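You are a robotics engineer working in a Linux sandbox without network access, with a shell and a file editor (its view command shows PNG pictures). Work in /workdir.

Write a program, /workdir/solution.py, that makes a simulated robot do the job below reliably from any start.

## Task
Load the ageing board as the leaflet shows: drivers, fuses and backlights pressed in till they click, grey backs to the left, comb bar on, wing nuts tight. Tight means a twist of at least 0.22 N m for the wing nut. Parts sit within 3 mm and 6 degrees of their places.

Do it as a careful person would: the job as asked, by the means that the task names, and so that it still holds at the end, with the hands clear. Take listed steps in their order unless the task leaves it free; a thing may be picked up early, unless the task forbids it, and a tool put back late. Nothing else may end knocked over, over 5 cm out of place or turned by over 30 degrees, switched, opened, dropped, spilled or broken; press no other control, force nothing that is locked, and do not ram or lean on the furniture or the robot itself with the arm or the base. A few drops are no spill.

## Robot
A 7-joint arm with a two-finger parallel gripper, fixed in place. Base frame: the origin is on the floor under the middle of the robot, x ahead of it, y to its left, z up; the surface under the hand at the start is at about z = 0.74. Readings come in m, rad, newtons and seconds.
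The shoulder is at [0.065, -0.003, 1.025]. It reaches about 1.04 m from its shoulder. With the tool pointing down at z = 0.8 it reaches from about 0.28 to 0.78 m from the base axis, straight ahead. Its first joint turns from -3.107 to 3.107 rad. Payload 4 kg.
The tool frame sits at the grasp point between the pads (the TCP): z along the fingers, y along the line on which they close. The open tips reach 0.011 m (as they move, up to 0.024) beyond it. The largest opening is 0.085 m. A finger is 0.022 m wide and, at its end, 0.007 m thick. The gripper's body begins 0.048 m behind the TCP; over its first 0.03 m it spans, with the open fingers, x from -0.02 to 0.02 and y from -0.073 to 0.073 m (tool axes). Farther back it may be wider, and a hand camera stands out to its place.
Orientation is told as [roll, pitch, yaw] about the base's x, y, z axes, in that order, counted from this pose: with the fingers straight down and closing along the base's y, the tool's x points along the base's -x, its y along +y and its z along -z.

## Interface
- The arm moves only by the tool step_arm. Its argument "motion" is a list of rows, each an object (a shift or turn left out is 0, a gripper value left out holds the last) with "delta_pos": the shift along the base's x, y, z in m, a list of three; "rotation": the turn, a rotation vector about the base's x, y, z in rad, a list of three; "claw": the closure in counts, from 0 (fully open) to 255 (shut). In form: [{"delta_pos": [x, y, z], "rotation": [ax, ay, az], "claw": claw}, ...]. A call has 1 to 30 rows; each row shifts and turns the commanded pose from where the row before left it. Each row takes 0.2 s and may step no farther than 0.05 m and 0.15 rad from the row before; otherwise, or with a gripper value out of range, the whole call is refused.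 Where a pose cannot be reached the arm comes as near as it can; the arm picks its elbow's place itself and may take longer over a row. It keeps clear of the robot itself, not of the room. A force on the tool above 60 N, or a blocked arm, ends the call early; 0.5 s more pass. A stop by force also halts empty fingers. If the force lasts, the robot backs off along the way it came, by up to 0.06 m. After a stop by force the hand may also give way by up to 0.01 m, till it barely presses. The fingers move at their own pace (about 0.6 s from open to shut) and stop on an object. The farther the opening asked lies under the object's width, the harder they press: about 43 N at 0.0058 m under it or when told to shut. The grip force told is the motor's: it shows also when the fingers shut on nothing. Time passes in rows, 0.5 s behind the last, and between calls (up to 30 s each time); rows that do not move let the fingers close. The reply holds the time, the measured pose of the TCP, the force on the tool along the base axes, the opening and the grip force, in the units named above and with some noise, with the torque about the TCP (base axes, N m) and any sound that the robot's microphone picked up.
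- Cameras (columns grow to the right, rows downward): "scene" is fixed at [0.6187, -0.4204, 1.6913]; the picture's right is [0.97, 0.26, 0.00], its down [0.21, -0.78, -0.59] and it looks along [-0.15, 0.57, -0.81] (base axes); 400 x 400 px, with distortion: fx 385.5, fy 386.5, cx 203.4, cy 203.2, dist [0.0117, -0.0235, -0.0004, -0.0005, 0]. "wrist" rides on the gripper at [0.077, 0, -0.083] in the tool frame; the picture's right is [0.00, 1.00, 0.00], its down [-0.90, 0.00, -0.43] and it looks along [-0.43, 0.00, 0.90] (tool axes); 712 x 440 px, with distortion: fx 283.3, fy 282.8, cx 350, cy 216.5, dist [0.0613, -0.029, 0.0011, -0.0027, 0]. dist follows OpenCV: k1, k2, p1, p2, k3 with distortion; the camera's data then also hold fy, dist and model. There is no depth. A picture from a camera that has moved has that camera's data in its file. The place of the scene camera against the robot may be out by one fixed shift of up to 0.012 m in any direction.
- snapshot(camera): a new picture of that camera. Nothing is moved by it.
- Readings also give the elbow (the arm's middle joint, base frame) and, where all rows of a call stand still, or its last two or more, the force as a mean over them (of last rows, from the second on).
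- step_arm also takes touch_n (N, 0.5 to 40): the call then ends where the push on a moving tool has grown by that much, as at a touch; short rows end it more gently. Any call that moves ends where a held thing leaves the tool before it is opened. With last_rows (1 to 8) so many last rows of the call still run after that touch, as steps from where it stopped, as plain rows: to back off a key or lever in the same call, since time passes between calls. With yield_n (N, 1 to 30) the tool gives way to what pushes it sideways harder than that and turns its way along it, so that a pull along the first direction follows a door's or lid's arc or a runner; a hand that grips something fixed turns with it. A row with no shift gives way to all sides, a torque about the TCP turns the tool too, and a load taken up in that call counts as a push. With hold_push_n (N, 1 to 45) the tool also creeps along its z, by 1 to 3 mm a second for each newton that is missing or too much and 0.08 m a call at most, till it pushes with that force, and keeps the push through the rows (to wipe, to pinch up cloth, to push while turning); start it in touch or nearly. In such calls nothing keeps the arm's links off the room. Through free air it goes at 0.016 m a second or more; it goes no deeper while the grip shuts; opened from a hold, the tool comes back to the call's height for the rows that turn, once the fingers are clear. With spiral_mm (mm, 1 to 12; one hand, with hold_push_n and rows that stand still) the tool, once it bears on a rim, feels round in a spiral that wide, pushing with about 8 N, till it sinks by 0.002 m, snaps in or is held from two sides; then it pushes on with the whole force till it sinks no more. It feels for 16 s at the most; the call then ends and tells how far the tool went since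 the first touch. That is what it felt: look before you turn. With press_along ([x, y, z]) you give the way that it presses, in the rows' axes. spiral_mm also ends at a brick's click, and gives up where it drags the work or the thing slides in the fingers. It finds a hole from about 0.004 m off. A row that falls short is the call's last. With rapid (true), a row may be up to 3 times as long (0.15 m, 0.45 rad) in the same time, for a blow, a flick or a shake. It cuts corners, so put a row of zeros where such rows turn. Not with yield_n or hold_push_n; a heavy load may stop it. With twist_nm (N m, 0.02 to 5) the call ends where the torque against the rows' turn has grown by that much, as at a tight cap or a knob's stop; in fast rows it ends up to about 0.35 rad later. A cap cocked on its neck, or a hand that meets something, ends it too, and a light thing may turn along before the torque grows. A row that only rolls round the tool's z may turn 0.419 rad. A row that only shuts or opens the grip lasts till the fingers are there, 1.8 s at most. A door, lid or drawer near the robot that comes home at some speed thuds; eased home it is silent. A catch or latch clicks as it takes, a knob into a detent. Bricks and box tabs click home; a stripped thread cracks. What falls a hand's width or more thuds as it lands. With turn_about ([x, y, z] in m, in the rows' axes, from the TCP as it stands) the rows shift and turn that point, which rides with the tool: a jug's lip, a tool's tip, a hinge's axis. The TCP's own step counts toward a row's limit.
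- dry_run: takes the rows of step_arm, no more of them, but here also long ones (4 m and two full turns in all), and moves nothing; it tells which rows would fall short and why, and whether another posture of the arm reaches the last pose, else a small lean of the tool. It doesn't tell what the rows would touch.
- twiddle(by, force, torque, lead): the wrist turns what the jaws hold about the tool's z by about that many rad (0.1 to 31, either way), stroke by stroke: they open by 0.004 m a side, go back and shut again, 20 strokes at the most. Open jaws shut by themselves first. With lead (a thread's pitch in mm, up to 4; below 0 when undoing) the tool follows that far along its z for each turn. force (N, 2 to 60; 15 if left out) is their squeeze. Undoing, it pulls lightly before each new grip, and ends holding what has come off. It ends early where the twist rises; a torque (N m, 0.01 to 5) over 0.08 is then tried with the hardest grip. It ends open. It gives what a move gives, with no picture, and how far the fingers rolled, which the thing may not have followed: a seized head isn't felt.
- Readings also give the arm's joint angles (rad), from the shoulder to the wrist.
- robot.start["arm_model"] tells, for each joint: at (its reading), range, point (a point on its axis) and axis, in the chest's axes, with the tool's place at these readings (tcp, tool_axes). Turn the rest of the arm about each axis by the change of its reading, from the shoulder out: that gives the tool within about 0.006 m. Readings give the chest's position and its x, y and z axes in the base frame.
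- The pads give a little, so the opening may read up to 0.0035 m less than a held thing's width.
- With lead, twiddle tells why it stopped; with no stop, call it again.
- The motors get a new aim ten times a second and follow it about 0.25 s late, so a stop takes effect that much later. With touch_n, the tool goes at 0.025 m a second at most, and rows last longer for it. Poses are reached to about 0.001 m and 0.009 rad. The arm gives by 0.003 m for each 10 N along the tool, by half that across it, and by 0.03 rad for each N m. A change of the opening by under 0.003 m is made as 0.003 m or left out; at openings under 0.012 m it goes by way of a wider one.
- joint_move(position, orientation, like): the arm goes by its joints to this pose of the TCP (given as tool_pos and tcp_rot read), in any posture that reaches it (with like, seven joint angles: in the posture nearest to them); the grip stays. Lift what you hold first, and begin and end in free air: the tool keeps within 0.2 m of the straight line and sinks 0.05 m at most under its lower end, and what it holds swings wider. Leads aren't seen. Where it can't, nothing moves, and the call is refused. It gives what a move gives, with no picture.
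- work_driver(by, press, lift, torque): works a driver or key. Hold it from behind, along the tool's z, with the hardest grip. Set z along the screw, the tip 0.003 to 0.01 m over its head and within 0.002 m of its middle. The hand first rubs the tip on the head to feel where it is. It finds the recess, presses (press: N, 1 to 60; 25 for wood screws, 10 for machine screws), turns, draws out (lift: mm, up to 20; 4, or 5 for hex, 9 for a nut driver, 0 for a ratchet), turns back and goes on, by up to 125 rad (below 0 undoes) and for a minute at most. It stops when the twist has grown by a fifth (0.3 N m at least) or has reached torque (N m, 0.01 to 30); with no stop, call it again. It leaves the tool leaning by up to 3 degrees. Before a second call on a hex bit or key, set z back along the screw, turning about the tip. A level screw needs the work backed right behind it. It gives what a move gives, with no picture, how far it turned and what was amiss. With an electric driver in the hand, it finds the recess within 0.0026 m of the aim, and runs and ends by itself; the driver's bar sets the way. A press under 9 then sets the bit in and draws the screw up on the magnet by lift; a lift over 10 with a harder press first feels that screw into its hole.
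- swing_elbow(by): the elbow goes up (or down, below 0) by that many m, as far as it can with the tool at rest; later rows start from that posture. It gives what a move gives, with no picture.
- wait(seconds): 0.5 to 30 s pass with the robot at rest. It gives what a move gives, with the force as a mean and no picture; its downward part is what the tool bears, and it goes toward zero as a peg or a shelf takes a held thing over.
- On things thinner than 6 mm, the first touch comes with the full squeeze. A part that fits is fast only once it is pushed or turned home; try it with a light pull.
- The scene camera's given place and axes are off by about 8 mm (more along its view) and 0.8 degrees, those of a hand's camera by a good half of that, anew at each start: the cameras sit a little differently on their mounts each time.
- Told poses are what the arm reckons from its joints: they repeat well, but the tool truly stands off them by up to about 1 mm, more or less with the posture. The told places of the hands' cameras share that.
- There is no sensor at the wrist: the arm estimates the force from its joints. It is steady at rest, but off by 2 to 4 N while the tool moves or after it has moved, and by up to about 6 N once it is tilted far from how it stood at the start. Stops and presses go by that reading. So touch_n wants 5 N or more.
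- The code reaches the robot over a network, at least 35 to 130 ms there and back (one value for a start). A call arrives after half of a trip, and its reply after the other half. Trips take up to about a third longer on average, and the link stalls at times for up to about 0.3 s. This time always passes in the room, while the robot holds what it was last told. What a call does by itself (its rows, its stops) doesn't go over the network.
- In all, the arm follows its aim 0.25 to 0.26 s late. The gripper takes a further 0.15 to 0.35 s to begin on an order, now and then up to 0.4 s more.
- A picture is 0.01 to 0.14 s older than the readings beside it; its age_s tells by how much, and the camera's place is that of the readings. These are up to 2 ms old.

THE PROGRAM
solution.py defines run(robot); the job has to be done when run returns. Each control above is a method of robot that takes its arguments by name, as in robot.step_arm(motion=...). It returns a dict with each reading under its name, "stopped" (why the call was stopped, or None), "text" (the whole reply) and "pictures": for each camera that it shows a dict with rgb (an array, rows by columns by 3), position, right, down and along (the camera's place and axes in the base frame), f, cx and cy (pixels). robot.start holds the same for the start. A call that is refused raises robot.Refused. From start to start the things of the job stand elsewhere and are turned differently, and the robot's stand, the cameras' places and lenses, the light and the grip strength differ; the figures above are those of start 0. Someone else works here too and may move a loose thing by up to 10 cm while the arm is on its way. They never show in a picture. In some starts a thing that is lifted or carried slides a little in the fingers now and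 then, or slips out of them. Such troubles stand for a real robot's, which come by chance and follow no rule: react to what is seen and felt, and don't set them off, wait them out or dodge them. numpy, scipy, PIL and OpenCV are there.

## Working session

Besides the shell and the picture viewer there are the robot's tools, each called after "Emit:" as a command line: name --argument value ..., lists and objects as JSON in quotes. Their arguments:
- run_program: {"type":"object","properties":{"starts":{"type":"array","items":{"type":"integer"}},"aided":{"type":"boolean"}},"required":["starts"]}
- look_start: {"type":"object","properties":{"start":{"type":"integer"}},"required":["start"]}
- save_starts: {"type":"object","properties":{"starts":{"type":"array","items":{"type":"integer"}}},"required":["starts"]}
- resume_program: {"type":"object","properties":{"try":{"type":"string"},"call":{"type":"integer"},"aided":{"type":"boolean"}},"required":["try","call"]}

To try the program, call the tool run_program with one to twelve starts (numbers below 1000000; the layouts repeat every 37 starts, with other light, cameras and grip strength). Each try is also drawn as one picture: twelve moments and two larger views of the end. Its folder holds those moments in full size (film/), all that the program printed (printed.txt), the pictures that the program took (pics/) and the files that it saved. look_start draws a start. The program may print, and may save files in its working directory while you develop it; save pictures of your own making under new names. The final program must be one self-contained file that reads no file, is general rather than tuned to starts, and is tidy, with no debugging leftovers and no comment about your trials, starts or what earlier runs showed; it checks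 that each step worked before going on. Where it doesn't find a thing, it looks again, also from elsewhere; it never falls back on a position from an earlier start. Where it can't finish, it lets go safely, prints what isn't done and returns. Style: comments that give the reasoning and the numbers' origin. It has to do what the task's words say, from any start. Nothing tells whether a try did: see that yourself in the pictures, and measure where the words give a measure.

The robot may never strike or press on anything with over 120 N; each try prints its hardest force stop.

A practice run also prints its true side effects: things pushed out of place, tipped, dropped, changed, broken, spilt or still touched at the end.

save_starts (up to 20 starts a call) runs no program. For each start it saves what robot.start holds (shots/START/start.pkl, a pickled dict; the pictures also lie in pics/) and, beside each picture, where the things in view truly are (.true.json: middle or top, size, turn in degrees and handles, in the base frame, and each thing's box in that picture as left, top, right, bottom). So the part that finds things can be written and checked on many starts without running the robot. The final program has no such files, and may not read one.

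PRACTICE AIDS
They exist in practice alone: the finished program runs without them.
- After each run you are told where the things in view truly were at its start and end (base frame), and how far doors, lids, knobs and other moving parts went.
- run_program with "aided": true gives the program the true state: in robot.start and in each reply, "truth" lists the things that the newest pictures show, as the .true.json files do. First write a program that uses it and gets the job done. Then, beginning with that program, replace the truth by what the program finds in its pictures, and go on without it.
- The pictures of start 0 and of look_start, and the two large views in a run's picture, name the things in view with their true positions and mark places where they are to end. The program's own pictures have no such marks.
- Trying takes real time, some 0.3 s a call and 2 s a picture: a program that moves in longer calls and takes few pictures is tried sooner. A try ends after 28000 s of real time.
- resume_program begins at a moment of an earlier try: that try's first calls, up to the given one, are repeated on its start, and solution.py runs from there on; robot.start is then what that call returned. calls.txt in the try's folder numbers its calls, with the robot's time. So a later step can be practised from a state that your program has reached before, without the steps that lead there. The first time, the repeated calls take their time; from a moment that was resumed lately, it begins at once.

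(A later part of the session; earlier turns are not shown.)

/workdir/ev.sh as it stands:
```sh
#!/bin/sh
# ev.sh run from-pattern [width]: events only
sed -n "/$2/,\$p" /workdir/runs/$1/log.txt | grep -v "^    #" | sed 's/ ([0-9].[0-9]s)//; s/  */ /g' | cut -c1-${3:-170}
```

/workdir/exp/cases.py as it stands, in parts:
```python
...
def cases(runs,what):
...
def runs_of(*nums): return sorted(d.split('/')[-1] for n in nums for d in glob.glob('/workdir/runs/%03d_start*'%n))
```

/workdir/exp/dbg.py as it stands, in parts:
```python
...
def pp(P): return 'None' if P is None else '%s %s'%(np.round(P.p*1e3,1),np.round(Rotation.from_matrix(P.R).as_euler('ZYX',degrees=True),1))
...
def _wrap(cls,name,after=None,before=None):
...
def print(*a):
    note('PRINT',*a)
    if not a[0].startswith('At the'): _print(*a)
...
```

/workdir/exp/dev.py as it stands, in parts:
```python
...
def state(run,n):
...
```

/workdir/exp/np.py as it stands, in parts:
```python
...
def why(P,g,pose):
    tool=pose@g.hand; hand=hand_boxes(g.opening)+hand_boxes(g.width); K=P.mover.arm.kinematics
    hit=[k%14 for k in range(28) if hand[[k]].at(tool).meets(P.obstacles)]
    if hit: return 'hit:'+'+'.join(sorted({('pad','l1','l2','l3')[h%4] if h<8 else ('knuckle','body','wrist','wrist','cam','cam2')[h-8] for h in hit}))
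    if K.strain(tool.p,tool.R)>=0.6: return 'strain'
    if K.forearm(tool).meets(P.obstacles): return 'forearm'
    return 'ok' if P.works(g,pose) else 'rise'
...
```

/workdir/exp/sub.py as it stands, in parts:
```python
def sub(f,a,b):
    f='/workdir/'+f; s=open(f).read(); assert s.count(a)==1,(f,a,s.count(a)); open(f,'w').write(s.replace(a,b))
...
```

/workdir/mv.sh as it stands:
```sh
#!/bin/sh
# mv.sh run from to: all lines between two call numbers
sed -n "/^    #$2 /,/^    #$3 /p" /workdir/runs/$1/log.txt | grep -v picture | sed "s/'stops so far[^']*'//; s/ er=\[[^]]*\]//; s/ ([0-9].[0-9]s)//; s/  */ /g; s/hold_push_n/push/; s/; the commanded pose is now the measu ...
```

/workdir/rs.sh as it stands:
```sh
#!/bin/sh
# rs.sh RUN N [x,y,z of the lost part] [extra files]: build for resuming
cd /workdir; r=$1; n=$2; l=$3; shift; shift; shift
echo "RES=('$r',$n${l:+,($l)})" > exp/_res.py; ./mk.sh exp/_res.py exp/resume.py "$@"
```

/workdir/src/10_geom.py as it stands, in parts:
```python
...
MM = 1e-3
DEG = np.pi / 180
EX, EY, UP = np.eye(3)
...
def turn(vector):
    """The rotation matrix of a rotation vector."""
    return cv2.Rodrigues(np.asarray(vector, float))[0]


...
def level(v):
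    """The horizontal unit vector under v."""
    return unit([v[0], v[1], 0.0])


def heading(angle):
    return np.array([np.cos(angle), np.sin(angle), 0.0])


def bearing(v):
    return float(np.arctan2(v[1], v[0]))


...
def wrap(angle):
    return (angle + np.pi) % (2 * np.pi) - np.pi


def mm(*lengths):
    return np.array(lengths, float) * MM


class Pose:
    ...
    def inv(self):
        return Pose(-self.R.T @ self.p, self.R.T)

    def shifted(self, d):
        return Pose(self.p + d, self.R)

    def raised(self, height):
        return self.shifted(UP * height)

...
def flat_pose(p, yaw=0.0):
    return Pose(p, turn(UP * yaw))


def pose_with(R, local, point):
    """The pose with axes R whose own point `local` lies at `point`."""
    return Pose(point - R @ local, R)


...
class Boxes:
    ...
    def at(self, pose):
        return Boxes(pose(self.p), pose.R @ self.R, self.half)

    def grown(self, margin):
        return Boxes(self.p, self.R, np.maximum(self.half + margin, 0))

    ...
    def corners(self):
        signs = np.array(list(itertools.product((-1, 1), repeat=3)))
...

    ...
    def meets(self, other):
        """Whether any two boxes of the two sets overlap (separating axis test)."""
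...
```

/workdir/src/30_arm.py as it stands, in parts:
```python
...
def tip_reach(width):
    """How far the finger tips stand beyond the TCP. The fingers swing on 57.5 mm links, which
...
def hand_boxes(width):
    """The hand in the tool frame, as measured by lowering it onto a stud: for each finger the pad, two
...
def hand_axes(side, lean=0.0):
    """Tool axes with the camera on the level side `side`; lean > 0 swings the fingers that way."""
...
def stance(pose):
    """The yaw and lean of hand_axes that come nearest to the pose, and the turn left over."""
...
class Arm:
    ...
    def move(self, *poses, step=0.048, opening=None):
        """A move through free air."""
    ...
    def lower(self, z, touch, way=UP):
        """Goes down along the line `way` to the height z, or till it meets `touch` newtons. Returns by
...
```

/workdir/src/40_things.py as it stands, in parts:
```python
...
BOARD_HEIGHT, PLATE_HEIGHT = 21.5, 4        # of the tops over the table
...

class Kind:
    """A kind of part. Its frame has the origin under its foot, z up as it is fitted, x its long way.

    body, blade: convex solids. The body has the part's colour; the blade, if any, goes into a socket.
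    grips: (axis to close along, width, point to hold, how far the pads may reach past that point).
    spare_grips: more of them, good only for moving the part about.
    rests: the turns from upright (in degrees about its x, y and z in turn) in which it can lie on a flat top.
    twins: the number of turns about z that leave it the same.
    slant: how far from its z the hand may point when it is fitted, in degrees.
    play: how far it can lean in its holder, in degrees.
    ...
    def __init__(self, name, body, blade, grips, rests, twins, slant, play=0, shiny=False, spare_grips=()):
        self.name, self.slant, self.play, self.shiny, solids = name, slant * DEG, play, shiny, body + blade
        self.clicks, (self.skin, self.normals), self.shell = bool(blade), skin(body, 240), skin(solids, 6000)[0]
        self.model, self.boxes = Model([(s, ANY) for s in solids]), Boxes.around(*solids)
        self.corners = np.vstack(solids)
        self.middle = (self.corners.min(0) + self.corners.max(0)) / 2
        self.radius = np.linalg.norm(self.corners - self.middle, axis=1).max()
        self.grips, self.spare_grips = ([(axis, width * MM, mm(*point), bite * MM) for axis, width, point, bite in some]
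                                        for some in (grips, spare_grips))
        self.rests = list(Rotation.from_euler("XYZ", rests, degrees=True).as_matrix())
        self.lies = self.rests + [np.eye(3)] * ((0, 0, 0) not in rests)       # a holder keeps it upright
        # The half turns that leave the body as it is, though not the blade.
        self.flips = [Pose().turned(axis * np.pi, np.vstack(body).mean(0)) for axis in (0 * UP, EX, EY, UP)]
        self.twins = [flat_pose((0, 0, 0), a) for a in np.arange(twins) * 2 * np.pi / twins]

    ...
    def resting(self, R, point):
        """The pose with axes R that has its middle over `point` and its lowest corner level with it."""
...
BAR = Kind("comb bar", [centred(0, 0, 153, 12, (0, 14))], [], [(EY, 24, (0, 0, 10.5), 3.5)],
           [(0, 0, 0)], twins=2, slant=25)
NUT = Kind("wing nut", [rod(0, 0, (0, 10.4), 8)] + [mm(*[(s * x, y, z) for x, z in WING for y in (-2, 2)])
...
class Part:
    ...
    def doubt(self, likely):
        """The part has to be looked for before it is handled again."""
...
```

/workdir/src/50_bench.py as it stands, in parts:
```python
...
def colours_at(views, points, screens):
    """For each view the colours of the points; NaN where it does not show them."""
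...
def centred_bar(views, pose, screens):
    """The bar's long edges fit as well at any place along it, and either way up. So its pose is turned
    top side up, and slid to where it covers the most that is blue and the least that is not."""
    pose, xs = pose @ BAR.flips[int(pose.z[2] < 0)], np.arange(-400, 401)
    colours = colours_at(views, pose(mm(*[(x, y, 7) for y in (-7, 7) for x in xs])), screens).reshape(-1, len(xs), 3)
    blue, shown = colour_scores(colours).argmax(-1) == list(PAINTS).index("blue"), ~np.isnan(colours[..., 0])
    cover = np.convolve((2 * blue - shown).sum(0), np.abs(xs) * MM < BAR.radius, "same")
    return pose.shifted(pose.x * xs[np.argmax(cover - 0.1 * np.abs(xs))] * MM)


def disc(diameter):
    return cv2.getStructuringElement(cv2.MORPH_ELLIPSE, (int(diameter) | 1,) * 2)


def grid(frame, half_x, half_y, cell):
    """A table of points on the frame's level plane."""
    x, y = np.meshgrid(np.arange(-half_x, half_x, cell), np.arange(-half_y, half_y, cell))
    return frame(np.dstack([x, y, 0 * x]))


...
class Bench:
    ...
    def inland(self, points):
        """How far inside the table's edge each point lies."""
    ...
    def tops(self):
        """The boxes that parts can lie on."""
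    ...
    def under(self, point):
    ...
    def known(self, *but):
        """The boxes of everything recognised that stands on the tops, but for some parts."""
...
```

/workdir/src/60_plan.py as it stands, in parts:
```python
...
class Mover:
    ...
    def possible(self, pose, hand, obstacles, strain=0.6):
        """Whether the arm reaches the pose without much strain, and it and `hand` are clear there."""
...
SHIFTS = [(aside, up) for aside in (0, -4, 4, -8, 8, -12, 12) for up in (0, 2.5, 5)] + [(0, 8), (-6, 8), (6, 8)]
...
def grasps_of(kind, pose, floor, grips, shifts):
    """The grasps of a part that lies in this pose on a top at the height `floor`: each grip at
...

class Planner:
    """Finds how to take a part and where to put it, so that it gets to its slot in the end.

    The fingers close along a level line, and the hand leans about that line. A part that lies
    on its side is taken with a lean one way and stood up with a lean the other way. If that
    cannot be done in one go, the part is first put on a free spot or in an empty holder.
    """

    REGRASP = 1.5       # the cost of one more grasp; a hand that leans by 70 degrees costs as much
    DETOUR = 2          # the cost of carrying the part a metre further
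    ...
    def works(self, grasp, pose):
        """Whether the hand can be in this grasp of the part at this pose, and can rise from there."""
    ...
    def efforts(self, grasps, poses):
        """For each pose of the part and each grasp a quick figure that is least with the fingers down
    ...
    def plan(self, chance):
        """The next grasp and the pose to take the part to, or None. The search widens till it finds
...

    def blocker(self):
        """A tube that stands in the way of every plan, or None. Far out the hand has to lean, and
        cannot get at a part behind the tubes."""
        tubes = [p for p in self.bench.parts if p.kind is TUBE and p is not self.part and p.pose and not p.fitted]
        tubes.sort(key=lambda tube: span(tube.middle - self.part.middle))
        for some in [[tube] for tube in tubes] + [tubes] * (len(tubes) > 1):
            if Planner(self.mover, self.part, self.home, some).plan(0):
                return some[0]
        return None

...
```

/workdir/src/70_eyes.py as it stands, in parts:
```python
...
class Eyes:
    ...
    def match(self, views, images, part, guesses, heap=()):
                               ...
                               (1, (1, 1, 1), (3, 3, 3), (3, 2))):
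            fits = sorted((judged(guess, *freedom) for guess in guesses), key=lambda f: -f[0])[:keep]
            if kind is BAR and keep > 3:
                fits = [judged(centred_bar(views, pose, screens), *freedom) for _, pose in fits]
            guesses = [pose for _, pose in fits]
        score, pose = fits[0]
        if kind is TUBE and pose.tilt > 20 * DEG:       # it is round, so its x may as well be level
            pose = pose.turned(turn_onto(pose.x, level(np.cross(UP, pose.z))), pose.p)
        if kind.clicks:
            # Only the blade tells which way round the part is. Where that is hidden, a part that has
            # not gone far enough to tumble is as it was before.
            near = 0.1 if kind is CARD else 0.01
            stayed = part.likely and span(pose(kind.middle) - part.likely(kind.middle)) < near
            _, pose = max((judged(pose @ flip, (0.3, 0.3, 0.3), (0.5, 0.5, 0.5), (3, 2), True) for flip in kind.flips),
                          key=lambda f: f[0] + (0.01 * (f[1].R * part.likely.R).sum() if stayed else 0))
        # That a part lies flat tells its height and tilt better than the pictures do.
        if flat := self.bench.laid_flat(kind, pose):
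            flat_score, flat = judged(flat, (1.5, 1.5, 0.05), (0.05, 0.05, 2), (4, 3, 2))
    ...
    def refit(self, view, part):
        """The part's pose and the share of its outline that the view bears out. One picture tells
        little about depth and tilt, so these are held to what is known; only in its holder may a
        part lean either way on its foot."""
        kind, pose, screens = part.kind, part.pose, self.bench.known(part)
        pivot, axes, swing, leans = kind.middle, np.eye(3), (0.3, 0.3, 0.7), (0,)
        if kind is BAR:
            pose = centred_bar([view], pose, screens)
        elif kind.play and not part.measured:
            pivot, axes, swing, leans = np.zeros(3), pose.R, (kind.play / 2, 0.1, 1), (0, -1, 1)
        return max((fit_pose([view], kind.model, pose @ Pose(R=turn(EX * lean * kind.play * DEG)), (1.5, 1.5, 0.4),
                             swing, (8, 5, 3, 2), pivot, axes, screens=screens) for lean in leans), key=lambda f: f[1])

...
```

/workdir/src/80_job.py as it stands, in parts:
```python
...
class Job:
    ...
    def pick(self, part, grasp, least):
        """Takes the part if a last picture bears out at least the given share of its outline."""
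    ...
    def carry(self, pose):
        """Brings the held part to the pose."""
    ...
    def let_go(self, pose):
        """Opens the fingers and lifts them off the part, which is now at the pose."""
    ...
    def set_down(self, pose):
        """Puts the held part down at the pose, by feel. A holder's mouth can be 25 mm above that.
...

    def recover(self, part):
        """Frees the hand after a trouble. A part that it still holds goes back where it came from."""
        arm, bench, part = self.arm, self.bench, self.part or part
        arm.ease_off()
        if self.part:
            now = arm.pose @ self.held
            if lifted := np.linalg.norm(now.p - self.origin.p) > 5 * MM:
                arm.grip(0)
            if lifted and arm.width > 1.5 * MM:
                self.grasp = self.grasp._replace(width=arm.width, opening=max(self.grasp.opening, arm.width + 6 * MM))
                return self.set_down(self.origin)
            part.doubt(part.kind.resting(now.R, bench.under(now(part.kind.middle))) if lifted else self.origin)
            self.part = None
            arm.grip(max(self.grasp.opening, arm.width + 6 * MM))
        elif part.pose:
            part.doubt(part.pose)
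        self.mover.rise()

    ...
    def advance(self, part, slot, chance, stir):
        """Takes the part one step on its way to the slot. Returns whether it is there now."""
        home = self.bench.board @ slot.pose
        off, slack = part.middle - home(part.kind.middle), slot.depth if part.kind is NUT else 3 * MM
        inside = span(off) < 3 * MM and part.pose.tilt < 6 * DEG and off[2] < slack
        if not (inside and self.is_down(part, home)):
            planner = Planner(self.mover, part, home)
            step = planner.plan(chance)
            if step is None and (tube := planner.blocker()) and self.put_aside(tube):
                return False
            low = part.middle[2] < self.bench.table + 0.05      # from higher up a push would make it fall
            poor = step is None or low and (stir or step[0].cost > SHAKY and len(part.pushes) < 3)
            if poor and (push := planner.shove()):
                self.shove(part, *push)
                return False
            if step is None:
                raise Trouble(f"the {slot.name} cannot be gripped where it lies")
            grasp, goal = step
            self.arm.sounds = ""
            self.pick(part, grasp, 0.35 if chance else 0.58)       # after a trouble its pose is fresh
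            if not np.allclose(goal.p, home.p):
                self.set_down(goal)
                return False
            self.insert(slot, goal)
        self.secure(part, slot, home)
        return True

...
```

```bash
cd /workdir && cat exp/sub.py && cat > /tmp/e.py <<'EOF'
exec(open('/workdir/exp/sub.py').read())
sub('src/50_bench.py','''    """The bar's long edges fit as well at any place along it, and either way up. So its pose is turned
    top side up, and slid to where it covers the most that is blue and the least that is not."""
    pose, xs = pose @ BAR.flips[int(pose.z[2] < 0)], np.arange(-400, 401)
''','''    """The bar's long edges fit as well at any place along it. So its pose is slid to where it covers the
    most that is blue and the least that is not."""
    xs = np.arange(-400, 401)
''')
sub('src/50_bench.py','''    return pose.shifted(pose.x * xs[np.argmax(cover - 0.1 * np.abs(xs))] * MM)
''','''    return pose.shifted(pose.x * xs[np.argmax(cover - 0.1 * np.abs(xs))] * MM)


def grooved_bar(views, pose, screens):
    """The bar's outline fits either way up; only its nine grooves tell which side is its underside. Over
    each 26 mm they change the brightness by 40 per cent, where on the plain top it stays within 5."""
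    pose = pose @ BAR.flips[int(pose.z[2] < 0)]
    line = mm(*[(x, 12 * pose.y[2], 14 - 2.5 * abs(pose.y[2])) for x in range(-117, 117)])
    shades = colours_at(views, pose(line), screens).sum(-1).reshape(-1, 26)
    ripples = np.ptp(shades, axis=1) / (shades.max(1) + 1)
    return pose @ BAR.flips[int((ripples > 0.15).sum() > (ripples < 0.15).sum())]
''')
sub('src/70_eyes.py','''        if kind.clicks:
            # Only the blade''','''        if kind is BAR:
            pose = grooved_bar(views, pose, screens)
        if kind.clicks:
            # Only the blade''')
sub('src/40_things.py','''           [(0, 0, 0)], twins=2, slant=25)''','''           [(0, 0, 0), (90, 0, 0)], twins=2, slant=25)''')
sub('src/60_plan.py','''class Planner:
''','''def laying(tool, floor):
    """The tool's poses for laying down the bar when it stands on end with its top in the fingers. It
    turns between the pads, while the hand comes upright. The arc is 15 per cent wider than high, so that
    the foot is drawn along and never jammed."""
    (yaw, lean, _), pads = stance(tool), UP * (tip_reach(24 * MM) - 5 * MM)
    height = tool(pads)[2] - floor - 9 * MM
    return [pose_with(hand_axes(heading(yaw), lean * np.cos(angle)), pads,
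                      tool(pads) - height * (1.15 * np.sin(angle) * level(tool.z) + (1 - np.cos(angle)) * UP))
            for angle in np.linspace(0, np.pi / 2, 15)]


class Planner:
''')
sub('src/60_plan.py','''    def blocker(self):''','''    def righting(self, chance):
        """For a bar that has fallen and is not top side up: a grasp, and a pose on the free strip before
        the board from which it gets top side up; or None. From its side it is turned till it leans by 45
        degrees, and falls the rest, since it tips at 60. The hand cannot get under it to roll it off its
        back, so then it goes end over end."""
        pose, bench = self.part.pose, self.bench
        on_side = abs(pose.y[2]) > 0.7
        grips = [(UP, 14, (0, 0, 7), -5)] if on_side else [(EY, 24, (x, 0, 7), 6) for x in (-135, 135)]
        grasps = [grasp for grasp in grasps_of(BAR, pose, bench.table, in_metres(grips), SHIFTS[:3])
                  if self.works(grasp, pose)]
        ends = []
        for y, x, twin, sign in itertools.product((-140, -160, -120, -180), (0, -60, 60), BAR.twins, (1, -1)):
            flat = bench.board @ flat_pose(mm(x, y, -BOARD_HEIGHT)) @ twin
            room = BAR.boxes.at(flat).grown(mm(45, 15, -2))
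            if not room.meets(self.obstacles) and bench.inland(room.corners()).min() > 0.02:
                ends.append(BAR.resting(flat.R @ turn(EX * sign * 45 * DEG), flat.p) if on_side else
                            BAR.resting(flat.R @ turn(EY * sign * 85 * DEG), flat(mm(sign * 170, 0, 0))))
        costs = (self.efforts(grasps, ends) + np.linspace(0, 0.5, len(ends))[:, None]
                 + [g.cost + chance * np.random.random() for g in grasps] if grasps else np.zeros((0, 0)))
        for k, g in sorted(np.argwhere(np.isfinite(costs)).tolist(), key=lambda pair: costs[tuple(pair)]):
            grasp, tool = grasps[g], ends[k] @ grasps[g].hand
            if all(self.mover.possible(p, hand_boxes(grasp.opening), self.obstacles)
                   for p in [tool.raised(0.04), *([tool] if on_side else laying(tool, bench.table))]):
                return grasp, ends[k]
        return None

    def blocker(self):''')
sub('src/40_things.py','''        self.grips, self.spare_grips = ([(axis, width * MM, mm(*point), bite * MM) for axis, width, point, bite in some]
                                        for some in (grips, spare_grips))
''','''        self.grips, self.spare_grips = in_metres(grips), in_metres(spare_grips)
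''')
sub('src/40_things.py','''class Kind:
''','''def in_metres(grips):
    return [(axis, width * MM, mm(*point), bite * MM) for axis, width, point, bite in grips]


class Kind:
''')
EOF
python /tmp/e.py && cat > exp/t62.py <<'EOF'
# righting plans for random fallen bars
quiet=1
exec(open('/workdir/exp/t36.py').read())
rng=np.random.default_rng(0); last=None; cnt=collections.Counter()
for run,n,kind,col in cases(runs_of(44,39),'refit'):
    if kind is not BAR or last==run: continue
    last=run
    j=state(run,n); b=j.bench; p=[p for p in b.parts if p.kind is BAR][0]
    for roll in (180,180,90,-90):
        while True:
            R=b.board.R@turn(UP*rng.normal()*0.3)@turn(EX*roll*DEG)
            pose=BAR.resting(R,b.board(mm(rng.uniform(-80,80),rng.uniform(-210,-70),-21.5)))
            if not BAR.boxes.at(pose.raised(MM)).meets(b.known(p)+b.tops()): break
        p.pose=pose; P=Planner(j.mover,p,b.board); t=time.time(); r=P.righting(0); t=time.time()-t
        s=''
        if r:
            g,end=r; a=pose@g.hand; c=end@g.hand
            s='d=%.1f yaw %.0f lean %.0f -> yaw %.0f lean %.0f roll %.0f at %s'%(g.depth*1e3,wrap(stance(a)[0]-bearing(a.p))/DEG,stance(a)[1]/DEG,wrap(stance(c)[0]-bearing(c.p))/DEG,stance(c)[1]/DEG,np.arcsin(c.y[2])/DEG,(b.board.inv()(end.p)*1e3).round())
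        cnt[abs(roll),bool(r)]+=1
        print(run,roll,pp(b.board.inv()@pose),s or 'NONE','%.1fs'%t)
print(cnt)
EOF
python exp/t62.py | tail -42
```

```text
def sub(f,a,b):
    f='/workdir/'+f; s=open(f).read(); assert s.count(a)==1,(f,a,s.count(a)); open(f,'w').write(s.replace(a,b))
def between(f,a,z,b):
    f='/workdir/'+f; s=open(f).read(); assert s.count(a)==1,(f,a,s.count(a)); i=s.index(a); k=s.index(z,i) if z else len(s); open(f,'w').write(s[:i]+b+s[k:])
044_start207 -90 [ -32.  -109.5   -9.3] [  7.8   0.  -90. ] d=6.5 yaw 115 lean -0 -> yaw -75 lean 0 roll 45 at [ -60. -175.  -13.] 0.2s
044_start208 180 [ -65.  -155.2   -7.4] [ -9.1   0.  180. ] d=7.7 yaw -70 lean -40 -> yaw 92 lean 55 roll -0 at [-163. -140.  131.] 0.3s
044_start208 180 [  -3.8 -150.    -7.4] [-18.4   0.  180. ] d=7.7 yaw -73 lean -40 -> yaw 92 lean 55 roll -0 at [-163. -140.  131.] 0.3s
044_start208 90 [  12.3 -186.    -9.4] [12.6  0.  90. ] d=7.0 yaw -55 lean 0 -> yaw -71 lean 0 roll 45 at [   0. -175.  -13.] 0.1s
044_start208 -90 [  14.5 -211.3   -9.4] [  9.7   0.  -90. ] d=6.5 yaw 123 lean -0 -> yaw -71 lean 0 roll 45 at [   0. -175.  -13.] 0.1s
044_start226 180 [ -52.6 -155.2   -7.3] [-34.7   0.  180. ] d=7.7 yaw -96 lean -40 -> yaw 76 lean 55 roll -0 at [-223. -160.  131.] 0.2s
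044_start226 180 [  -9.7 -127.6   -7.3] [ -0.4   0.  180. ] d=5.8 yaw -61 lean -40 -> yaw 76 lean 55 roll -0 at [-223. -160.  131.] 0.6s
044_start226 90 [  36.1 -163.8   -9.3] [ 1.  0. 90.] d=7.0 yaw 111 lean 0 -> yaw 96 lean -0 roll -45 at [ -60. -175.  -13.] 0.2s
044_start226 -90 [  66.  -204.6   -9.3] [ 17.7  -0.  -90. ] d=6.5 yaw -47 lean -0 -> yaw 96 lean -0 roll -45 at [ -60. -175.  -13.] 0.2s
044_start227 180 [ -27.5 -185.5   -7.3] [ -5.   0. 180.] NONE 1.1s
044_start227 180 [ -21.9 -163.8   -7.4] [  6.   0. 180.] NONE 0.8s
044_start227 90 [ -48.7 -131.4   -9.4] [ 5.2 -0.  90. ] d=7.0 yaw -70 lean -0 -> yaw -68 lean 0 roll 45 at [   0. -175.  -13.] 0.2s
044_start227 -90 [   8.5 -185.9   -9.3] [ -5.   0. -90.] d=6.5 yaw 109 lean 0 -> yaw -68 lean 0 roll 45 at [   0. -175.  -13.] 0.2s
044_start233 180 [  23.4 -124.4   -7.4] [ -5.8   0.  180. ] d=8.0 yaw 82 lean -35 -> yaw -59 lean 60 roll 0 at [ 163. -140.  131.] 0.6s
044_start233 180 [  14.4 -112.5   -7.4] [ -4.3   0.  180. ] d=8.5 yaw 83 lean -30 -> yaw -59 lean 65 roll 0 at [ 163. -140.  131.] 0.6s
044_start233 90 [ 34.6 -76.9  -9.4] [-0.3  0.  90. ] d=7.0 yaw -74 lean 0 -> yaw -75 lean -0 roll 45 at [  -0. -175.  -13.] 0.2s
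044_start233 -90 [  -5.6 -180.9   -9.4] [-15.1   0.  -90. ] d=6.5 yaw 90 lean -0 -> yaw -75 lean -0 roll 45 at [  -0. -175.  -13.] 0.3s
044_start236 180 [ -16.9 -177.5   -7.4] [ 16.3   0.  180. ] d=8.2 yaw 93 lean -40 -> yaw -75 lean 55 roll 0 at [ 103. -160.  131.] 0.6s
044_start236 180 [ -23.6 -137.2   -7.4] [-13.1   0.  180. ] d=7.7 yaw -84 lean -40 -> yaw 73 lean 55 roll -0 at [-223. -160.  131.] 0.5s
044_start236 90 [ -72.7 -175.9   -9.5] [-6.8  0.  90. ] d=7.0 yaw 80 lean -0 -> yaw 89 lean 0 roll -45 at [ -60. -175.  -13.] 0.2s
044_start236 -90 [ -15.9 -151.5   -9.4] [ 12.4  -0.  -90. ] d=6.5 yaw -74 lean -0 -> yaw 89 lean 0 roll -45 at [ -60. -175.  -13.] 0.2s
044_start238 180 [ -11.9 -154.5   -7.4] [  6.3   0.  180. ] d=8.2 yaw 89 lean -40 -> yaw -62 lean 55 roll 0 at [ 163. -140.  131.] 0.6s
044_start238 180 [  70.1 -196.7   -7.4] [ -3.6   0.  180. ] d=8.2 yaw 90 lean -40 -> yaw -62 lean 55 roll 0 at [ 163. -140.  131.] 0.6s
044_start238 90 [  52.1 -178.8   -9.4] [ 6.2  0.  90. ] d=4.1 yaw 116 lean -35 -> yaw -76 lean -45 roll -45 at [  -0. -145.  -13.] 0.3s
044_start238 -90 [ -22.9 -143.    -9.4] [  0.9   0.  -90. ] d=3.9 yaw -79 lean -35 -> yaw -76 lean -45 roll -45 at [  -0. -145.  -13.] 0.3s
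044_start243 180 [   5.8 -115.9   -7.3] [ -7.6   0.  180. ] NONE 0.6s
044_start243 180 [ -62.4 -122.5   -7.3] [ -2.5   0.  180. ] NONE 0.5s
044_start243 90 [  19.2 -105.9   -9.3] [-7.2  0.  90. ] NONE 0.2s
044_start243 -90 [  36.6 -144.2   -9.3] [ -5.1   0.  -90. ] NONE 0.2s
044_start244 180 [ -34.1 -177.9   -7.5] [-19.5   0.  180. ] NONE 0.4s
044_start244 180 [  31.3 -182.6   -7.5] [-16.1   0.  180. ] NONE 0.5s
044_start244 90 [  25.4 -128.9   -9.4] [16.4  0.  90. ] d=7.0 yaw -47 lean -0 -> yaw -75 lean 0 roll 45 at [ -60. -175.  -13.] 0.2s
044_start244 -90 [   0.1 -150.    -9.4] [ 18.6   0.  -90. ] d=6.5 yaw -48 lean -0 -> yaw 105 lean 0 roll -45 at [ -60. -175.  -13.] 0.2s
044_start245 180 [ -55.  -110.4   -7.4] [ -1.1   0.  180. ] d=4.7 yaw 84 lean -30 -> yaw -57 lean 65 roll 0 at [ 163. -160.  131.] 0.6s
044_start245 180 [  28.4 -158.4   -7.4] [ 18.2   0.  180. ] d=8.2 yaw 115 lean -40 -> yaw -56 lean 55 roll 0 at [ 163. -160.  131.] 0.4s
044_start245 90 [-53.9 -80.2  -9.4] [ 1.8 -0.  90. ] d=7.0 yaw -77 lean 0 -> yaw -71 lean -0 roll 45 at [  -0. -175.  -13.] 0.3s
044_start245 -90 [ -71.7 -189.2   -9.4] [  5.2   0.  -90. ] d=6.5 yaw 106 lean -0 -> yaw -71 lean -0 roll 45 at [  -0. -175.  -13.] 0.2s
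044_start272 180 [  46.2 -125.1   -7.3] [ -1.7   0.  180. ] d=8.2 yaw 95 lean -40 -> yaw -58 lean 55 roll 0 at [ 163. -140.  131.] 0.6s
044_start272 180 [ -61.2 -139.2   -7.4] [-15.3   0.  180. ] d=7.7 yaw -77 lean -40 -> yaw 92 lean 55 roll -0 at [-163. -140.  131.] 0.6s
044_start272 90 [ -46.9 -192.7   -9.2] [13.5  0.  90. ] d=7.0 yaw -61 lean 0 -> yaw -71 lean 0 roll 45 at [  -0. -175.  -13.] 0.3s
044_start272 -90 [ -51.5 -207.3   -9.4] [-18.   0. -90.] d=6.5 yaw 86 lean -0 -> yaw -71 lean -0 roll 45 at [  -0. -175.  -13.] 0.2s
Counter({(90, True): 46, (180, True): 30, (180, False): 18, (90, False): 2})
```

```bash
cd /workdir && cat > /tmp/e.py <<'EOF'
exec(open('/workdir/exp/sub.py').read())
sub('src/80_job.py','''    def recover(self, part):''','''    def turn_over(self, bar, grasp, pose):
        """Takes a bar that is not top side up to the pose, from where it falls or is laid down."""
        arm = self.arm
        self.pick(bar, grasp, 0.35)
        if abs(pose.x[2]) < 0.5:
            return self.set_down(pose)
        self.carry(pose.raised(0.03))
        arm.lower(arm.aim.p[2] - 0.04, 5)
        arm.move(*laying(arm.aim, self.bench.table))
        self.let_go(pose)
        bar.doubt(flat_pose(self.bench.under(arm.pose.p + 0.135 * level(pose.z)), bearing(pose.z)))

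    def recover(self, part):''')
sub('src/80_job.py','''            step = planner.plan(chance)
''','''            upturned = part.kind is BAR and part.pose.tilt > 45 * DEG
            step = planner.righting(chance) if upturned else planner.plan(chance)
''')
sub('src/80_job.py','''            grasp, goal = step
''','''            grasp, goal = step
            if upturned:
                self.turn_over(part, grasp, goal)
                return False
''')
EOF
python /tmp/e.py && cat >> exp/dbg.py <<'EOF'
_wrap(Planner,'righting',_plan); _wrap(Job,'turn_over',lambda r,s,b,*a:'  turned over %s'%pp(b.likely))
EOF
./mv.sh 044_start236 660 676; sed -n 660,676p runs/044_start236/calls.txt; ./rs.sh 044_start236 671 350,359,747
```

```text
 #660 4 t=1233 p=[296.2 350.3 795.6] e=[-0.6 0. -0.3] F=[0.36 0.51 0.68] w=33.9 
 #661 7{'touch_n': 12} t=1235 p=[296.3 350.7 770.1] e=[-0.4 0.4 -0.8] F=[1.2 2.8 0.5] w=33.9 
 #662 2 t=1237 p=[296.2 350.8 770.3] e=[-0.5 0.5 -0.6] F=[1.14 2.71 0.85] w=24.2 
 #663 6 t=1238 p=[297. 350.2 805.3] e=[ 0.3 -0.1 -0.6] F=[-0.37 2.73 -2.05] w=24.2 
 #664 4 t=1240 p=[296.5 350.3 815.4] e=[-0.3 0. -0.4] F=[-0.49 1.75 -2.95] w=24.2 
 #665 12 t=1241 p=[405.7 402. 885.2] e=[-94.9 -28.8 -48.7] F=[ 1.5 2.1 -0.5] w=16.0 ['stopped in row 6: the held thing left the tool']
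 !! Mover.go: Trouble('a move was stopped: stopped in row 6: the held thing left the tool')
 !! Job.line_up: Trouble('a move was stopped: stopped in row 6: the held thing left the tool')
 !! Job.insert: Trouble('a move was stopped: stopped in row 6: the held thing left the tool')
PRINT At the comb bar: a move was stopped: stopped in row 6: the held thing left the tool.
 #666 2 t=1243 p=[405.5 401.7 885. ] e=[-0.2 -0.3 -0.2] F=[ 1.09 2.12 -0.27] w=0.0 
 #667 2 t=1245 p=[405.5 401.7 885. ] e=[-0.2 -0.3 -0.2] F=[ 1.06 2.08 -0.25] w=33.9 
 #668 6 t=1246 p=[406. 401.3 919.8] e=[ 0.3 -0.7 -0.4] F=[ 0.59 1.08 -2.1 ] w=33.9 
 recovered likely [406.3 401.5 739.9] [140.1 0. -0. ]
 examine for blue comb bar at [406. 401. 747.]
 #669 10 t=1249 p=[337.4 391.5 898.1] e=[-0.9 0.3 -0.7] F=[ 1.64 -0.13 0.36] w=85.0 
 #670 9 t=1251 p=[266.4 413.2 879.7] e=[-0.6 0.4 -0.7] F=[0.28 3.27 1.38] w=85.0 
 #672 9 t=1254 p=[416.8 411.2 879.9] e=[ 0.6 -0.1 -0.5] F=[-0.28 0.97 -0.09] w=85.0 
 #674 9 t=1256 p=[415.6 262.4 879.8] e=[-0.4 0.4 -0.6] F=[1.34 3.75 0.06] w=85.0 
 match #671 blue comb bar g=1 n=0 score -0.70 [103.7 651.5 753.7] [136.3 -3.3 2. ] 
 match #671 blue comb bar g=2 n=501 score 0.91 [350.1 359.4 739.8] [142.2 0. 0. ] 
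 ENTER blue comb bar [350.1 359.4 739.8] [142.2 0. 0. ]
 plan comb bar w=24/34 d=7.0 yaw -84 lean -0 roll -0 -> HOME yaw -86 lean -0 at [501. 430. 843.] tilt 0
 #676 10 t=1260 p=[426. 261.7 850.6] e=[-0.1 -0. -0.5] F=[ 0.28 2.87 -0.79] w=33.5 
660 1232.8 s step_arm
661 1234.8 s step_arm
662 1236.6 s step_arm
663 1238.3 s step_arm
664 1239.8 s step_arm
665 1241.4 s step_arm
666 1242.7 s step_arm
667 1244.7 s step_arm
668 1246.4 s step_arm
669 1249.0 s step_arm
670 1251.3 s step_arm
671 1251.4 s snapshot
672 1253.8 s step_arm
673 1253.8 s snapshot
674 1256.2 s step_arm
675 1256.3 s snapshot
676 1260.1 s step_arm
```

Emit:
resume_program --try "044_start236" --call 671

```text
start 236: the program ran to its end; ended at 1939 s after 307 calls; force stops 0; side effects: none; picture: runs/045_start236/film.png
truly, at the start (base frame, m): blue comb bar middle [0.296, 0.35, 0.747], turned -34.0 degrees; silver spacer tube middle [0.719, 0.274, 0.785], turned -45.0 degrees; silver spacer tube middle [0.776, 0.217, 0.785], turned -45.0 degrees; white plug-in backlight middle [0.247, 0.63, 0.786], turned -45.0 degrees; white plug-in backlight middle [0.255, 0.727, 0.786], turned -45.0 degrees; white plug-in backlight middle [0.241, 0.53, 0.786], turned -45.0 degrees; green plug-in backlight middle [0.149, 0.621, 0.786], turned -45.0 degrees; green plug-in backlight middle [0.347, 0.636, 0.786], turned -45.0 degrees; green plug-in backlight middle [0.201, 0.676, 0.786], turned -45.0 degrees; orange plug-in backlight middle [0.301, 0.682, 0.786], turned -45.0 degrees; orange plug-in backlight middle [0.294, 0.583, 0.786], turned -45.0 degrees; orange plug-in backlight middle [0.195, 0.575, 0.786], turned -45.0 degrees; green driver block middle [0.395, 0.374, 0.747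], turned -99.0 degrees; orange driver block middle [0.659, 0.286, 0.75], turned -45.0 degrees; white driver block middle [0.828, 0.241, 0.747], turned 63.0 degrees; purple fuse middle [0.633, 0.208, 0.757], turned -45.0 degrees
truly, at the end (base frame, m): blue comb bar middle [0.501, 0.43, 0.851], turned 135.0 degrees; silver spacer tube middle [0.402, 0.529, 0.803], turned -45.0 degrees; silver spacer tube middle [0.599, 0.331, 0.803], turned -44.0 degrees; white plug-in backlight middle [0.445, 0.484, 0.806], turned -45.0 degrees; white plug-in backlight middle [0.464, 0.466, 0.806], turned -45.0 degrees; white plug-in backlight middle [0.427, 0.504, 0.806], turned -45.0 degrees; green plug-in backlight middle [0.501, 0.43, 0.806], turned -45.0 degrees; green plug-in backlight middle [0.482, 0.448, 0.806], turned -45.0 degrees; green plug-in backlight middle [0.519, 0.411, 0.806], turned -45.0 degrees; orange plug-in backlight middle [0.574, 0.356, 0.806], turned -45.0 degrees; orange plug-in backlight middle [0.537, 0.393, 0.806], turned -45.0 degrees; orange plug-in backlight middle [0.555, 0.374, 0.806], turned -45.0 degrees; green driver block middle [0.449, 0.402, 0.779], turned 135.0 degrees; orange driver block middle [0.504, 0.347, 0.779], turned 135.0 degrees; white driver block middle [0.394, 0.457, 0.779], turned 135.0 degrees; purple fuse middle [0.42, 0.432, 0.775], turned 135.0 degrees
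The board is loaded.
```

```bash
cd /workdir && ./ev.sh 045_start236 "== " 200 | head -60
```

```text
== white driver
 examine for blue comb bar at [350. 359. 747.]
 match #2 blue comb bar g=1 n=0 score -0.70 [736.3 355.4 751.7] [-0.6 -1.7 -0.4] 
 match #2 blue comb bar g=6 n=518 score 0.78 [350.1 359.5 753.8] [142.2 0. 180. ] 
 match #2 blue comb bar g=106 n=0 score 0.79 [350.1 359.5 753.8] [ -37.8 -0. -180. ] 
 ENTER blue comb bar [350.1 359.5 753.8] [ -37.8 -0. -180. ]
== comb bar
 plan comb bar w=24/30 d=8.2 yaw 80 lean -40 roll -0 -> stage yaw -75 lean 55 at [448. 231. 893.] tilt 85
 refit #9 comb bar share 1.00 moved [ 0.1 -0.5 0.1] rot [-0.1 -0.1 -0. ] 
 turned over [316.4 363.9 739.8] [-45. 0. 0.]
 examine for blue comb bar at [316. 364. 747.]
 match #28 blue comb bar g=1 n=0 score 0.81 [314.4 366.4 739.8] [-44.8 -0. 0. ] 
 ENTER blue comb bar [314.4 366.4 739.8] [-44.8 -0. 0. ]
 plan comb bar w=24/34 d=7.0 yaw 86 lean 0 roll -0 -> HOME yaw -86 lean 0 at [501. 430. 843.] tilt 0
 refit #39 comb bar share 1.00 moved [-0. 0.4 -0. ] rot [-0. -0. -0.] 
 in_hand #51 foot d(tool)=[0. 0. 0.] rot [0. 0. 0.] share 
 board_near #51 d=[-0. -0.2 -0.3]
 line_up tool home [500.8 430.3 874.1]
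 sink True d=[0.1 0.4 2.6]
 seat comb bar True d=[0.5 0.1 0.4]
 push 2 F=[-1.37 -0.6 5.9 ] 
 push 2 F=[-0.91 0.06 3.25] 
 touch -0.2
 touch -0.2
 refit #68 comb bar share 0.99 moved [ 0.6 0.1 -0.3] rot [ 0.4 -0.3 -0. ] 
 loaded
== left wing nut
 plan wing nut w=38/48 d=5.6 yaw -30 lean -30 roll -0 -> stage yaw 91 lean 32 at [482. 216. 747.] tilt 28
 refit #70 wing nut share 0.72 moved [ 0.3 -0.2 0.2] rot [0. 0. 0.2] 
 in_hand #79 foot d(tool)=[-0.1 0.1 -0.1] rot [-0. 0.9 0.2] share 0.83/0.83 
 sink True d=[-0.3 0.1 -3.4]
 examine for white wing nut at [480. 220. 756.]
 match #87 white wing nut g=12 n=0 score 0.13 [484. 213.2 744.4] [148.7 39.8 21.8] 
 match #87 white wing nut g=90 n=11 score 0.80 [481.3 215.1 739.8] [-152.3 -0. -0. ] 
 match #87 white wing nut g=190 n=0 score 0.79 [481.3 215.1 739.8] [-152.3 -0. -0. ] 
 match #87 white wing nut g=190 n=0 score -0.31 [477.2 184. 819.4] [140.9 3.3 42.9] 
 ENTER white wing nut [481.3 215.1 739.8] [-152.3 -0. -0. ]
 plan wing nut w=38/48 d=10.7 yaw -86 lean 0 roll 0 -> HOME yaw -8 lean -0 at [402. 529. 857.] tilt 0
 refit #96 wing nut share 0.77 moved [-0.5 -0.3 0.1] rot [ 0. 0. -0.1] 
 in_hand #105 foot d(tool)=[0.2 0.2 0.2] rot [ 0.1 -0. -0.1] share 0.87/0.87 
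 board_near #105 d=[ 0.1 -0.4 -0.1]
 line_up tool home [402.3 529.1 885.5]
 seat left wing nut True d=[-0.5 -0.5 7. ]
 push 2 F=[-0.69 1.44 4.18] 
 push 2 F=[-0.68 1.45 4.16] 
 push 2 F=[-0.32 0.49 3. ] 
 tighten True
 loaded (22.9s)
== right wing nut
 plan wing nut w=38/48 d=6.6 yaw 115 lean 45 roll -0 -> stage yaw 0 lean -30 at [563. 121. 745.] tilt 15
 refit #199 wing nut share 0.88 moved [-0.5 -0. 0.1] rot [-0. 0. 0.] 
 in_hand #206 foot d(tool)=[-0.1 0.3 -0.1] rot [-0.1 0.2 0. ] share 0.96/0.96 
 sink True d=[ 0.7 0.4 -3.3]
 examine for white wing nut at [560. 120. 755.]
 match #212 white wing nut g=12 n=0 score 0.78 [562.1 120.5 739.8] [-77.7 0. 0. ] 
 match #212 white wing nut g=90 n=15 score 0.78 [562.1 120.5 739.8] [102.4 0. -0. ] 
 match #212 white wing nut g=190 n=0 score 0.78 [562.1 120.5 739.8] [102.4 0. -0. ] 
 match #212 white wing nut g=190 n=0 score -0.23 [551. 135.5 756.2] [-13.1 15.1 128.1] 
 match #212 white wing nut g=190 n=0 score -0.18 [436.5 218.3 790. ] [-43. 4.3 161.3] 
 ENTER white wing nut [562.1 120.5 739.8] [102.4 0. -0. ]
```

View /workdir/runs/045_start236/film.png

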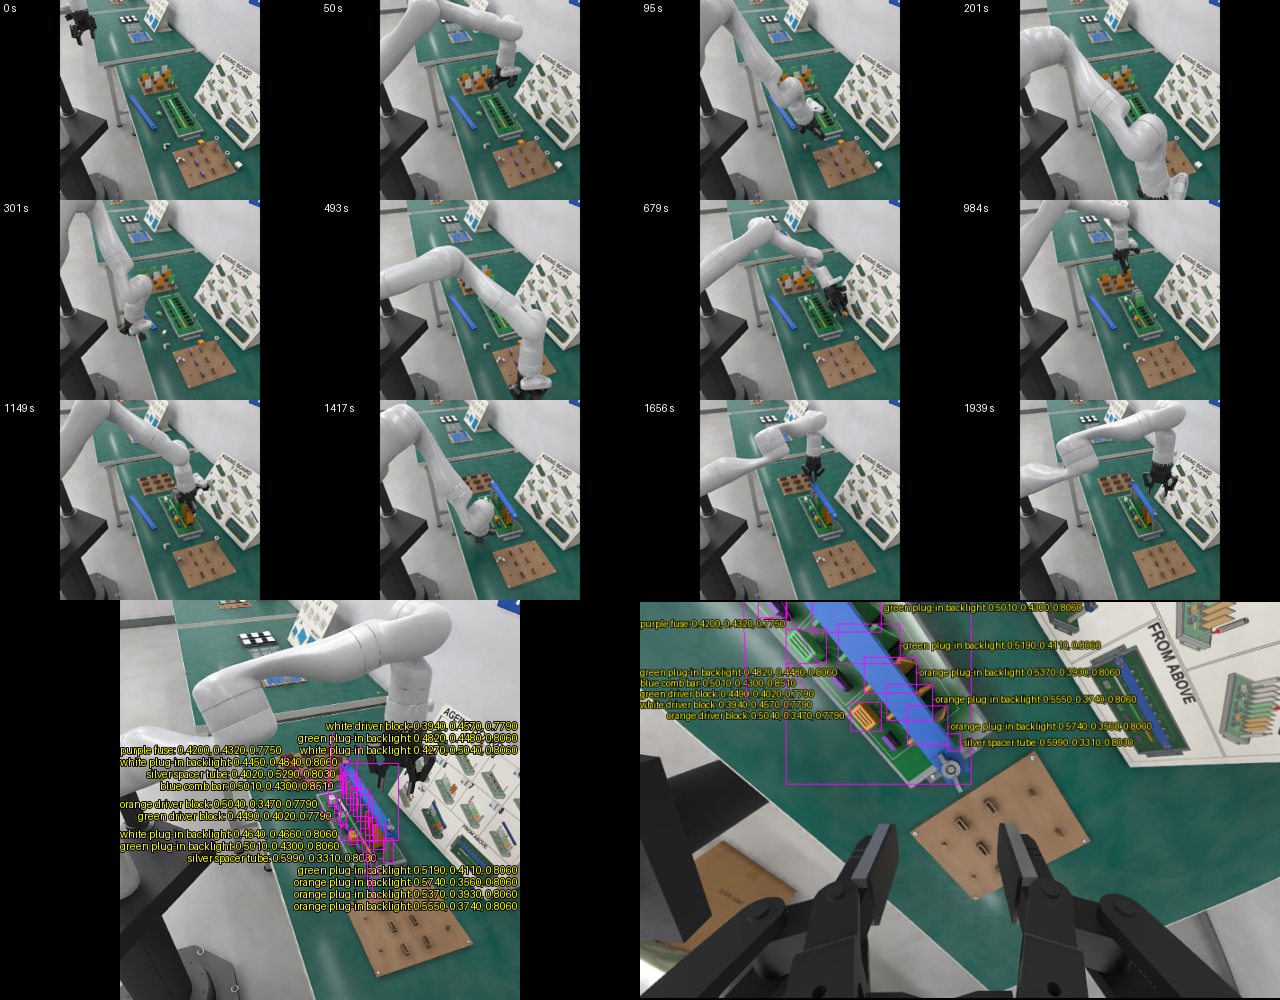

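```bash
cd /workdir && ./mv.sh 045_start236 8 28; cat > exp/t63.py <<'EOF'
quiet=1
exec(open('/workdir/exp/t36.py').read())
last=None
for run,n,kind,col in cases(runs_of(44,39),'refit'):
    if kind is not BAR or last==run: continue
    last=run
    j=state(run,n); b=j.bench; p=[p for p in b.parts if p.kind is BAR][0]
    p.pose=pose=p.pose@BAR.flips[1]; P=Planner(j.mover,p,b.board)
    if P.righting(0): print(run,'ok'); continue
    G=list(grasps_of(BAR,pose,b.table,in_metres([(EY, 24, (x, 0, 7), 6) for x in (-135, 135)]),SHIFTS[:3]))
    W=[g for g in G if P.works(g,pose)]
    fl=[(y,x) for y, x in itertools.product((-140, -160, -120, -180), (0, -60, 60)) if not BAR.boxes.at(b.board @ flat_pose(mm(x, y, -BOARD_HEIGHT))).grown(mm(45,15,-2)).meets(P.obstacles)]
    print(run,pp(b.board),len(G),len(W),fl)
    print('    ',sorted({(int(np.sign(g.hand.p[0])),round(np.degrees(np.arcsin(-g.hand.z[0]*np.sign(g.hand.p[0]))))) for g in W if -g.hand.z[0]*np.sign(g.hand.p[0])>0.3}), collections.Counter(why(P,g,pose) for g in G if -g.hand.z[0]*np.sign(g.hand.p[0])>0.45).most_common(5))
EOF
python exp/t63.py
```

```text
 #8 11 t=1270 p=[179.2 491.6 820.9] e=[ 0.7 -0.9 -0.5] F=[ 0.89 0.59 -2.51] w=29.6 
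 refit #9 comb bar share 1.00 moved [ 0.1 -0.5 0.1] rot [-0.1 -0.1 -0. ] 
 #10 6 t=1272 p=[237.7 446.3 801. ] e=[-0.2 0.2 -0.1] F=[ 0.6 1.43 -2.36] w=29.6 
 #11 4 t=1273 p=[238.1 445.9 791.2] e=[ 0.2 -0.2 0.1] F=[-1.24 0.09 -2.8 ] w=29.6 
 #12 7{'touch_n': 12} t=1275 p=[238.3 446. 765.8] e=[ 0.4 -0.1 -0.3] F=[ 2.4 1.8 -2.2] w=29.6 
 #13 2 t=1276 p=[237.9 445.9 765.4] e=[-0. -0.2 -0.7] F=[ 2. 2.08 -2.25] w=24.2 
 #14 6 t=1278 p=[238. 446.5 801. ] e=[ 0.1 0.4 -0.1] F=[-0.69 1.5 -1.93] w=24.2 
 #15 4 t=1280 p=[238.1 445.7 821. ] e=[ 0.2 -0.4 -0.1] F=[-0.26 0.54 -2.24] w=24.2 
 #16 14 t=1283 p=[152.1 513.6 938.8] e=[ 0.2 0.5 -0.9] F=[-0.15 3.04 -2.6 ] w=24.2 
 #17 14 t=1287 p=[ 244.8 612.8 1028.1] e=[-0.3 -0.1 -0.1] F=[ 0.37 1.69 -0.84] w=24.2 
 #18 13 t=1290 p=[ 406.9 513.9 1109.6] e=[-0.4 -0.1 -1. ] F=[ 0.97 0.17 -1.71] w=24.2 
 #19 13 t=1293 p=[ 431. 247.9 1091.7] e=[-0.1 -0.7 -1.3] F=[-0.48 1.1 -4.07] w=24.2 
 #20 swing q=[ 1.35 0.45 0.31 1.57 0.78 1.5 -2.04]
 #21 4 t=1296 p=[ 431.3 249. 1062. ] e=[ 0.2 0.4 -1. ] F=[ 0.69 2.03 -3.85] w=24.2 
 #22 11{'touch_n': 5} t=1298 p=[ 431. 248. 1032.1] e=[-0.1 -0.7 9.3] F=[ 0.9 1.3 -2.2] w=24.2 ['touch']
 #23 18 t=1302 p=[220.8 459.1 768.8] e=[-0.2 -0.1 0.8] F=[ 0.46 1.31 -1.18] w=24.2 
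 #24 2 t=1304 p=[220.9 459.1 768.3] e=[-0.1 -0.1 0.2] F=[ 0.45 1.63 -1.53] w=29.6 
 #25 6 t=1306 p=[220.9 459.3 803.4] e=[-0.1 0.2 0.3] F=[ 1.71 1.25 -0.24] w=29.6 
 turned over [316.4 363.9 739.8] [-45. 0. 0.]
 examine for blue comb bar at [316. 364. 747.]
 #26 10 t=1308 p=[210.2 384.9 841.6] e=[-0.1 0.4 -0.2] F=[-0.98 1.92 -0.92] w=84.6 
 #27 10 t=1311 p=[176.3 364.5 879.7] e=[-0.3 -0.2 -0.7] F=[-0.32 1.77 -0.33] w=84.6 
039_start163 ok
039_start185 ok
039_start186 ok
039_start187 [489.9 -49.4 761.3] [-90.    0.1  -0.1] 248 59 [(-140, 0), (-160, 0), (-160, -60), (-160, 60), (-120, 0), (-180, 0), (-180, -60), (-180, 60)]
     [(-1, 20), (-1, 25), (-1, 30), (-1, 35), (-1, 40), (1, 20), (1, 25), (1, 30), (1, 35), (1, 40)] [('strain', 46), ('ok', 18), ('hit:body', 2)]
039_start188 [523.1 240.2 761.5] [-45.   -0.   -0.1] 250 105 [(-180, 0), (-180, -60), (-180, 60)]
     [(-1, 20), (-1, 25), (-1, 30), (-1, 35), (-1, 40), (1, 20), (1, 25), (1, 30), (1, 35), (1, 40)] [('strain', 45), ('ok', 17), ('hit:body', 3), ('hit:cam', 1)]
039_start189 ok
039_start190 [487.  277.4 761.3] [-44.9   0.1  -0. ] 250 111 [(-180, 0), (-180, -60), (-180, 60)]
     [(-1, 20), (-1, 25), (-1, 30), (-1, 35), (-1, 40), (1, 20), (1, 25), (1, 30), (1, 35)] [('strain', 45), ('ok', 15), ('hit:cam', 3), ('hit:body+wrist', 2), ('hit:wrist', 1)]
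039_start191 [ 489.8 -100.4  761.2] [-89.9  -0.1  -0.1] 250 22 [(-180, 0), (-180, -60), (-180, 60)]
     [(1, 25), (1, 30), (1, 35), (1, 40)] [('strain', 24), ('hit:l1+pad', 11), ('ok', 9), ('hit:pad', 8), ('hit:cam+l1+pad', 4)]
039_start192 [558.  204.1 760.2] [-45.   -0.   -0.2] 250 108 [(-180, -60)]
     [(-1, 20), (-1, 25), (-1, 30), (-1, 35), (-1, 40), (1, 20), (1, 25), (1, 30), (1, 35), (1, 40)] [('strain', 45), ('ok', 16), ('hit:body', 3), ('hit:cam', 2)]
039_start193 ok
039_start194 ok
039_start195 ok
044_start200 ok
044_start207 [ 490.3 -149.9  761.3] [-89.9  -0.1  -0.1] 250 76 [(-160, -60), (-180, -60)]
     [(-1, 20), (-1, 25), (-1, 30), (-1, 35), (1, 20), (1, 25), (1, 30), (1, 35)] [('strain', 39), ('hit:cam', 9), ('ok', 9), ('hit:wrist', 9)]
044_start208 ok
044_start226 ok
044_start227 [487.7 275.5 761.4] [-45.   -0.   -0.2] 250 110 [(-180, 0), (-180, -60), (-180, 60)]
     [(-1, 20), (-1, 25), (-1, 30), (-1, 35), (-1, 40), (1, 20), (1, 25), (1, 30), (1, 35)] [('strain', 45), ('ok', 15), ('hit:body+wrist', 3), ('hit:cam', 3)]
044_start233 ok
044_start236 ok
044_start238 ok
044_start243 [488.2 275.5 761.3] [-45.   -0.   -0.1] 250 99 []
     [(-1, 20), (-1, 25), (-1, 30), (-1, 35), (-1, 40), (1, 20), (1, 25), (1, 30), (1, 35), (1, 40)] [('strain', 47), ('ok', 18), ('hit:knuckle+wrist', 1)]
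044_start244 [ 490.  -149.9  761. ] [-90.   0.  -0.] 250 76 [(-160, -60), (-180, -60)]
     [(-1, 20), (-1, 25), (-1, 30), (-1, 35), (1, 20), (1, 25), (1, 30), (1, 35)] [('strain', 40), ('hit:cam', 9), ('ok', 9), ('hit:wrist', 7), ('hit:body+wrist', 1)]
044_start245 ok
044_start272 ok
```

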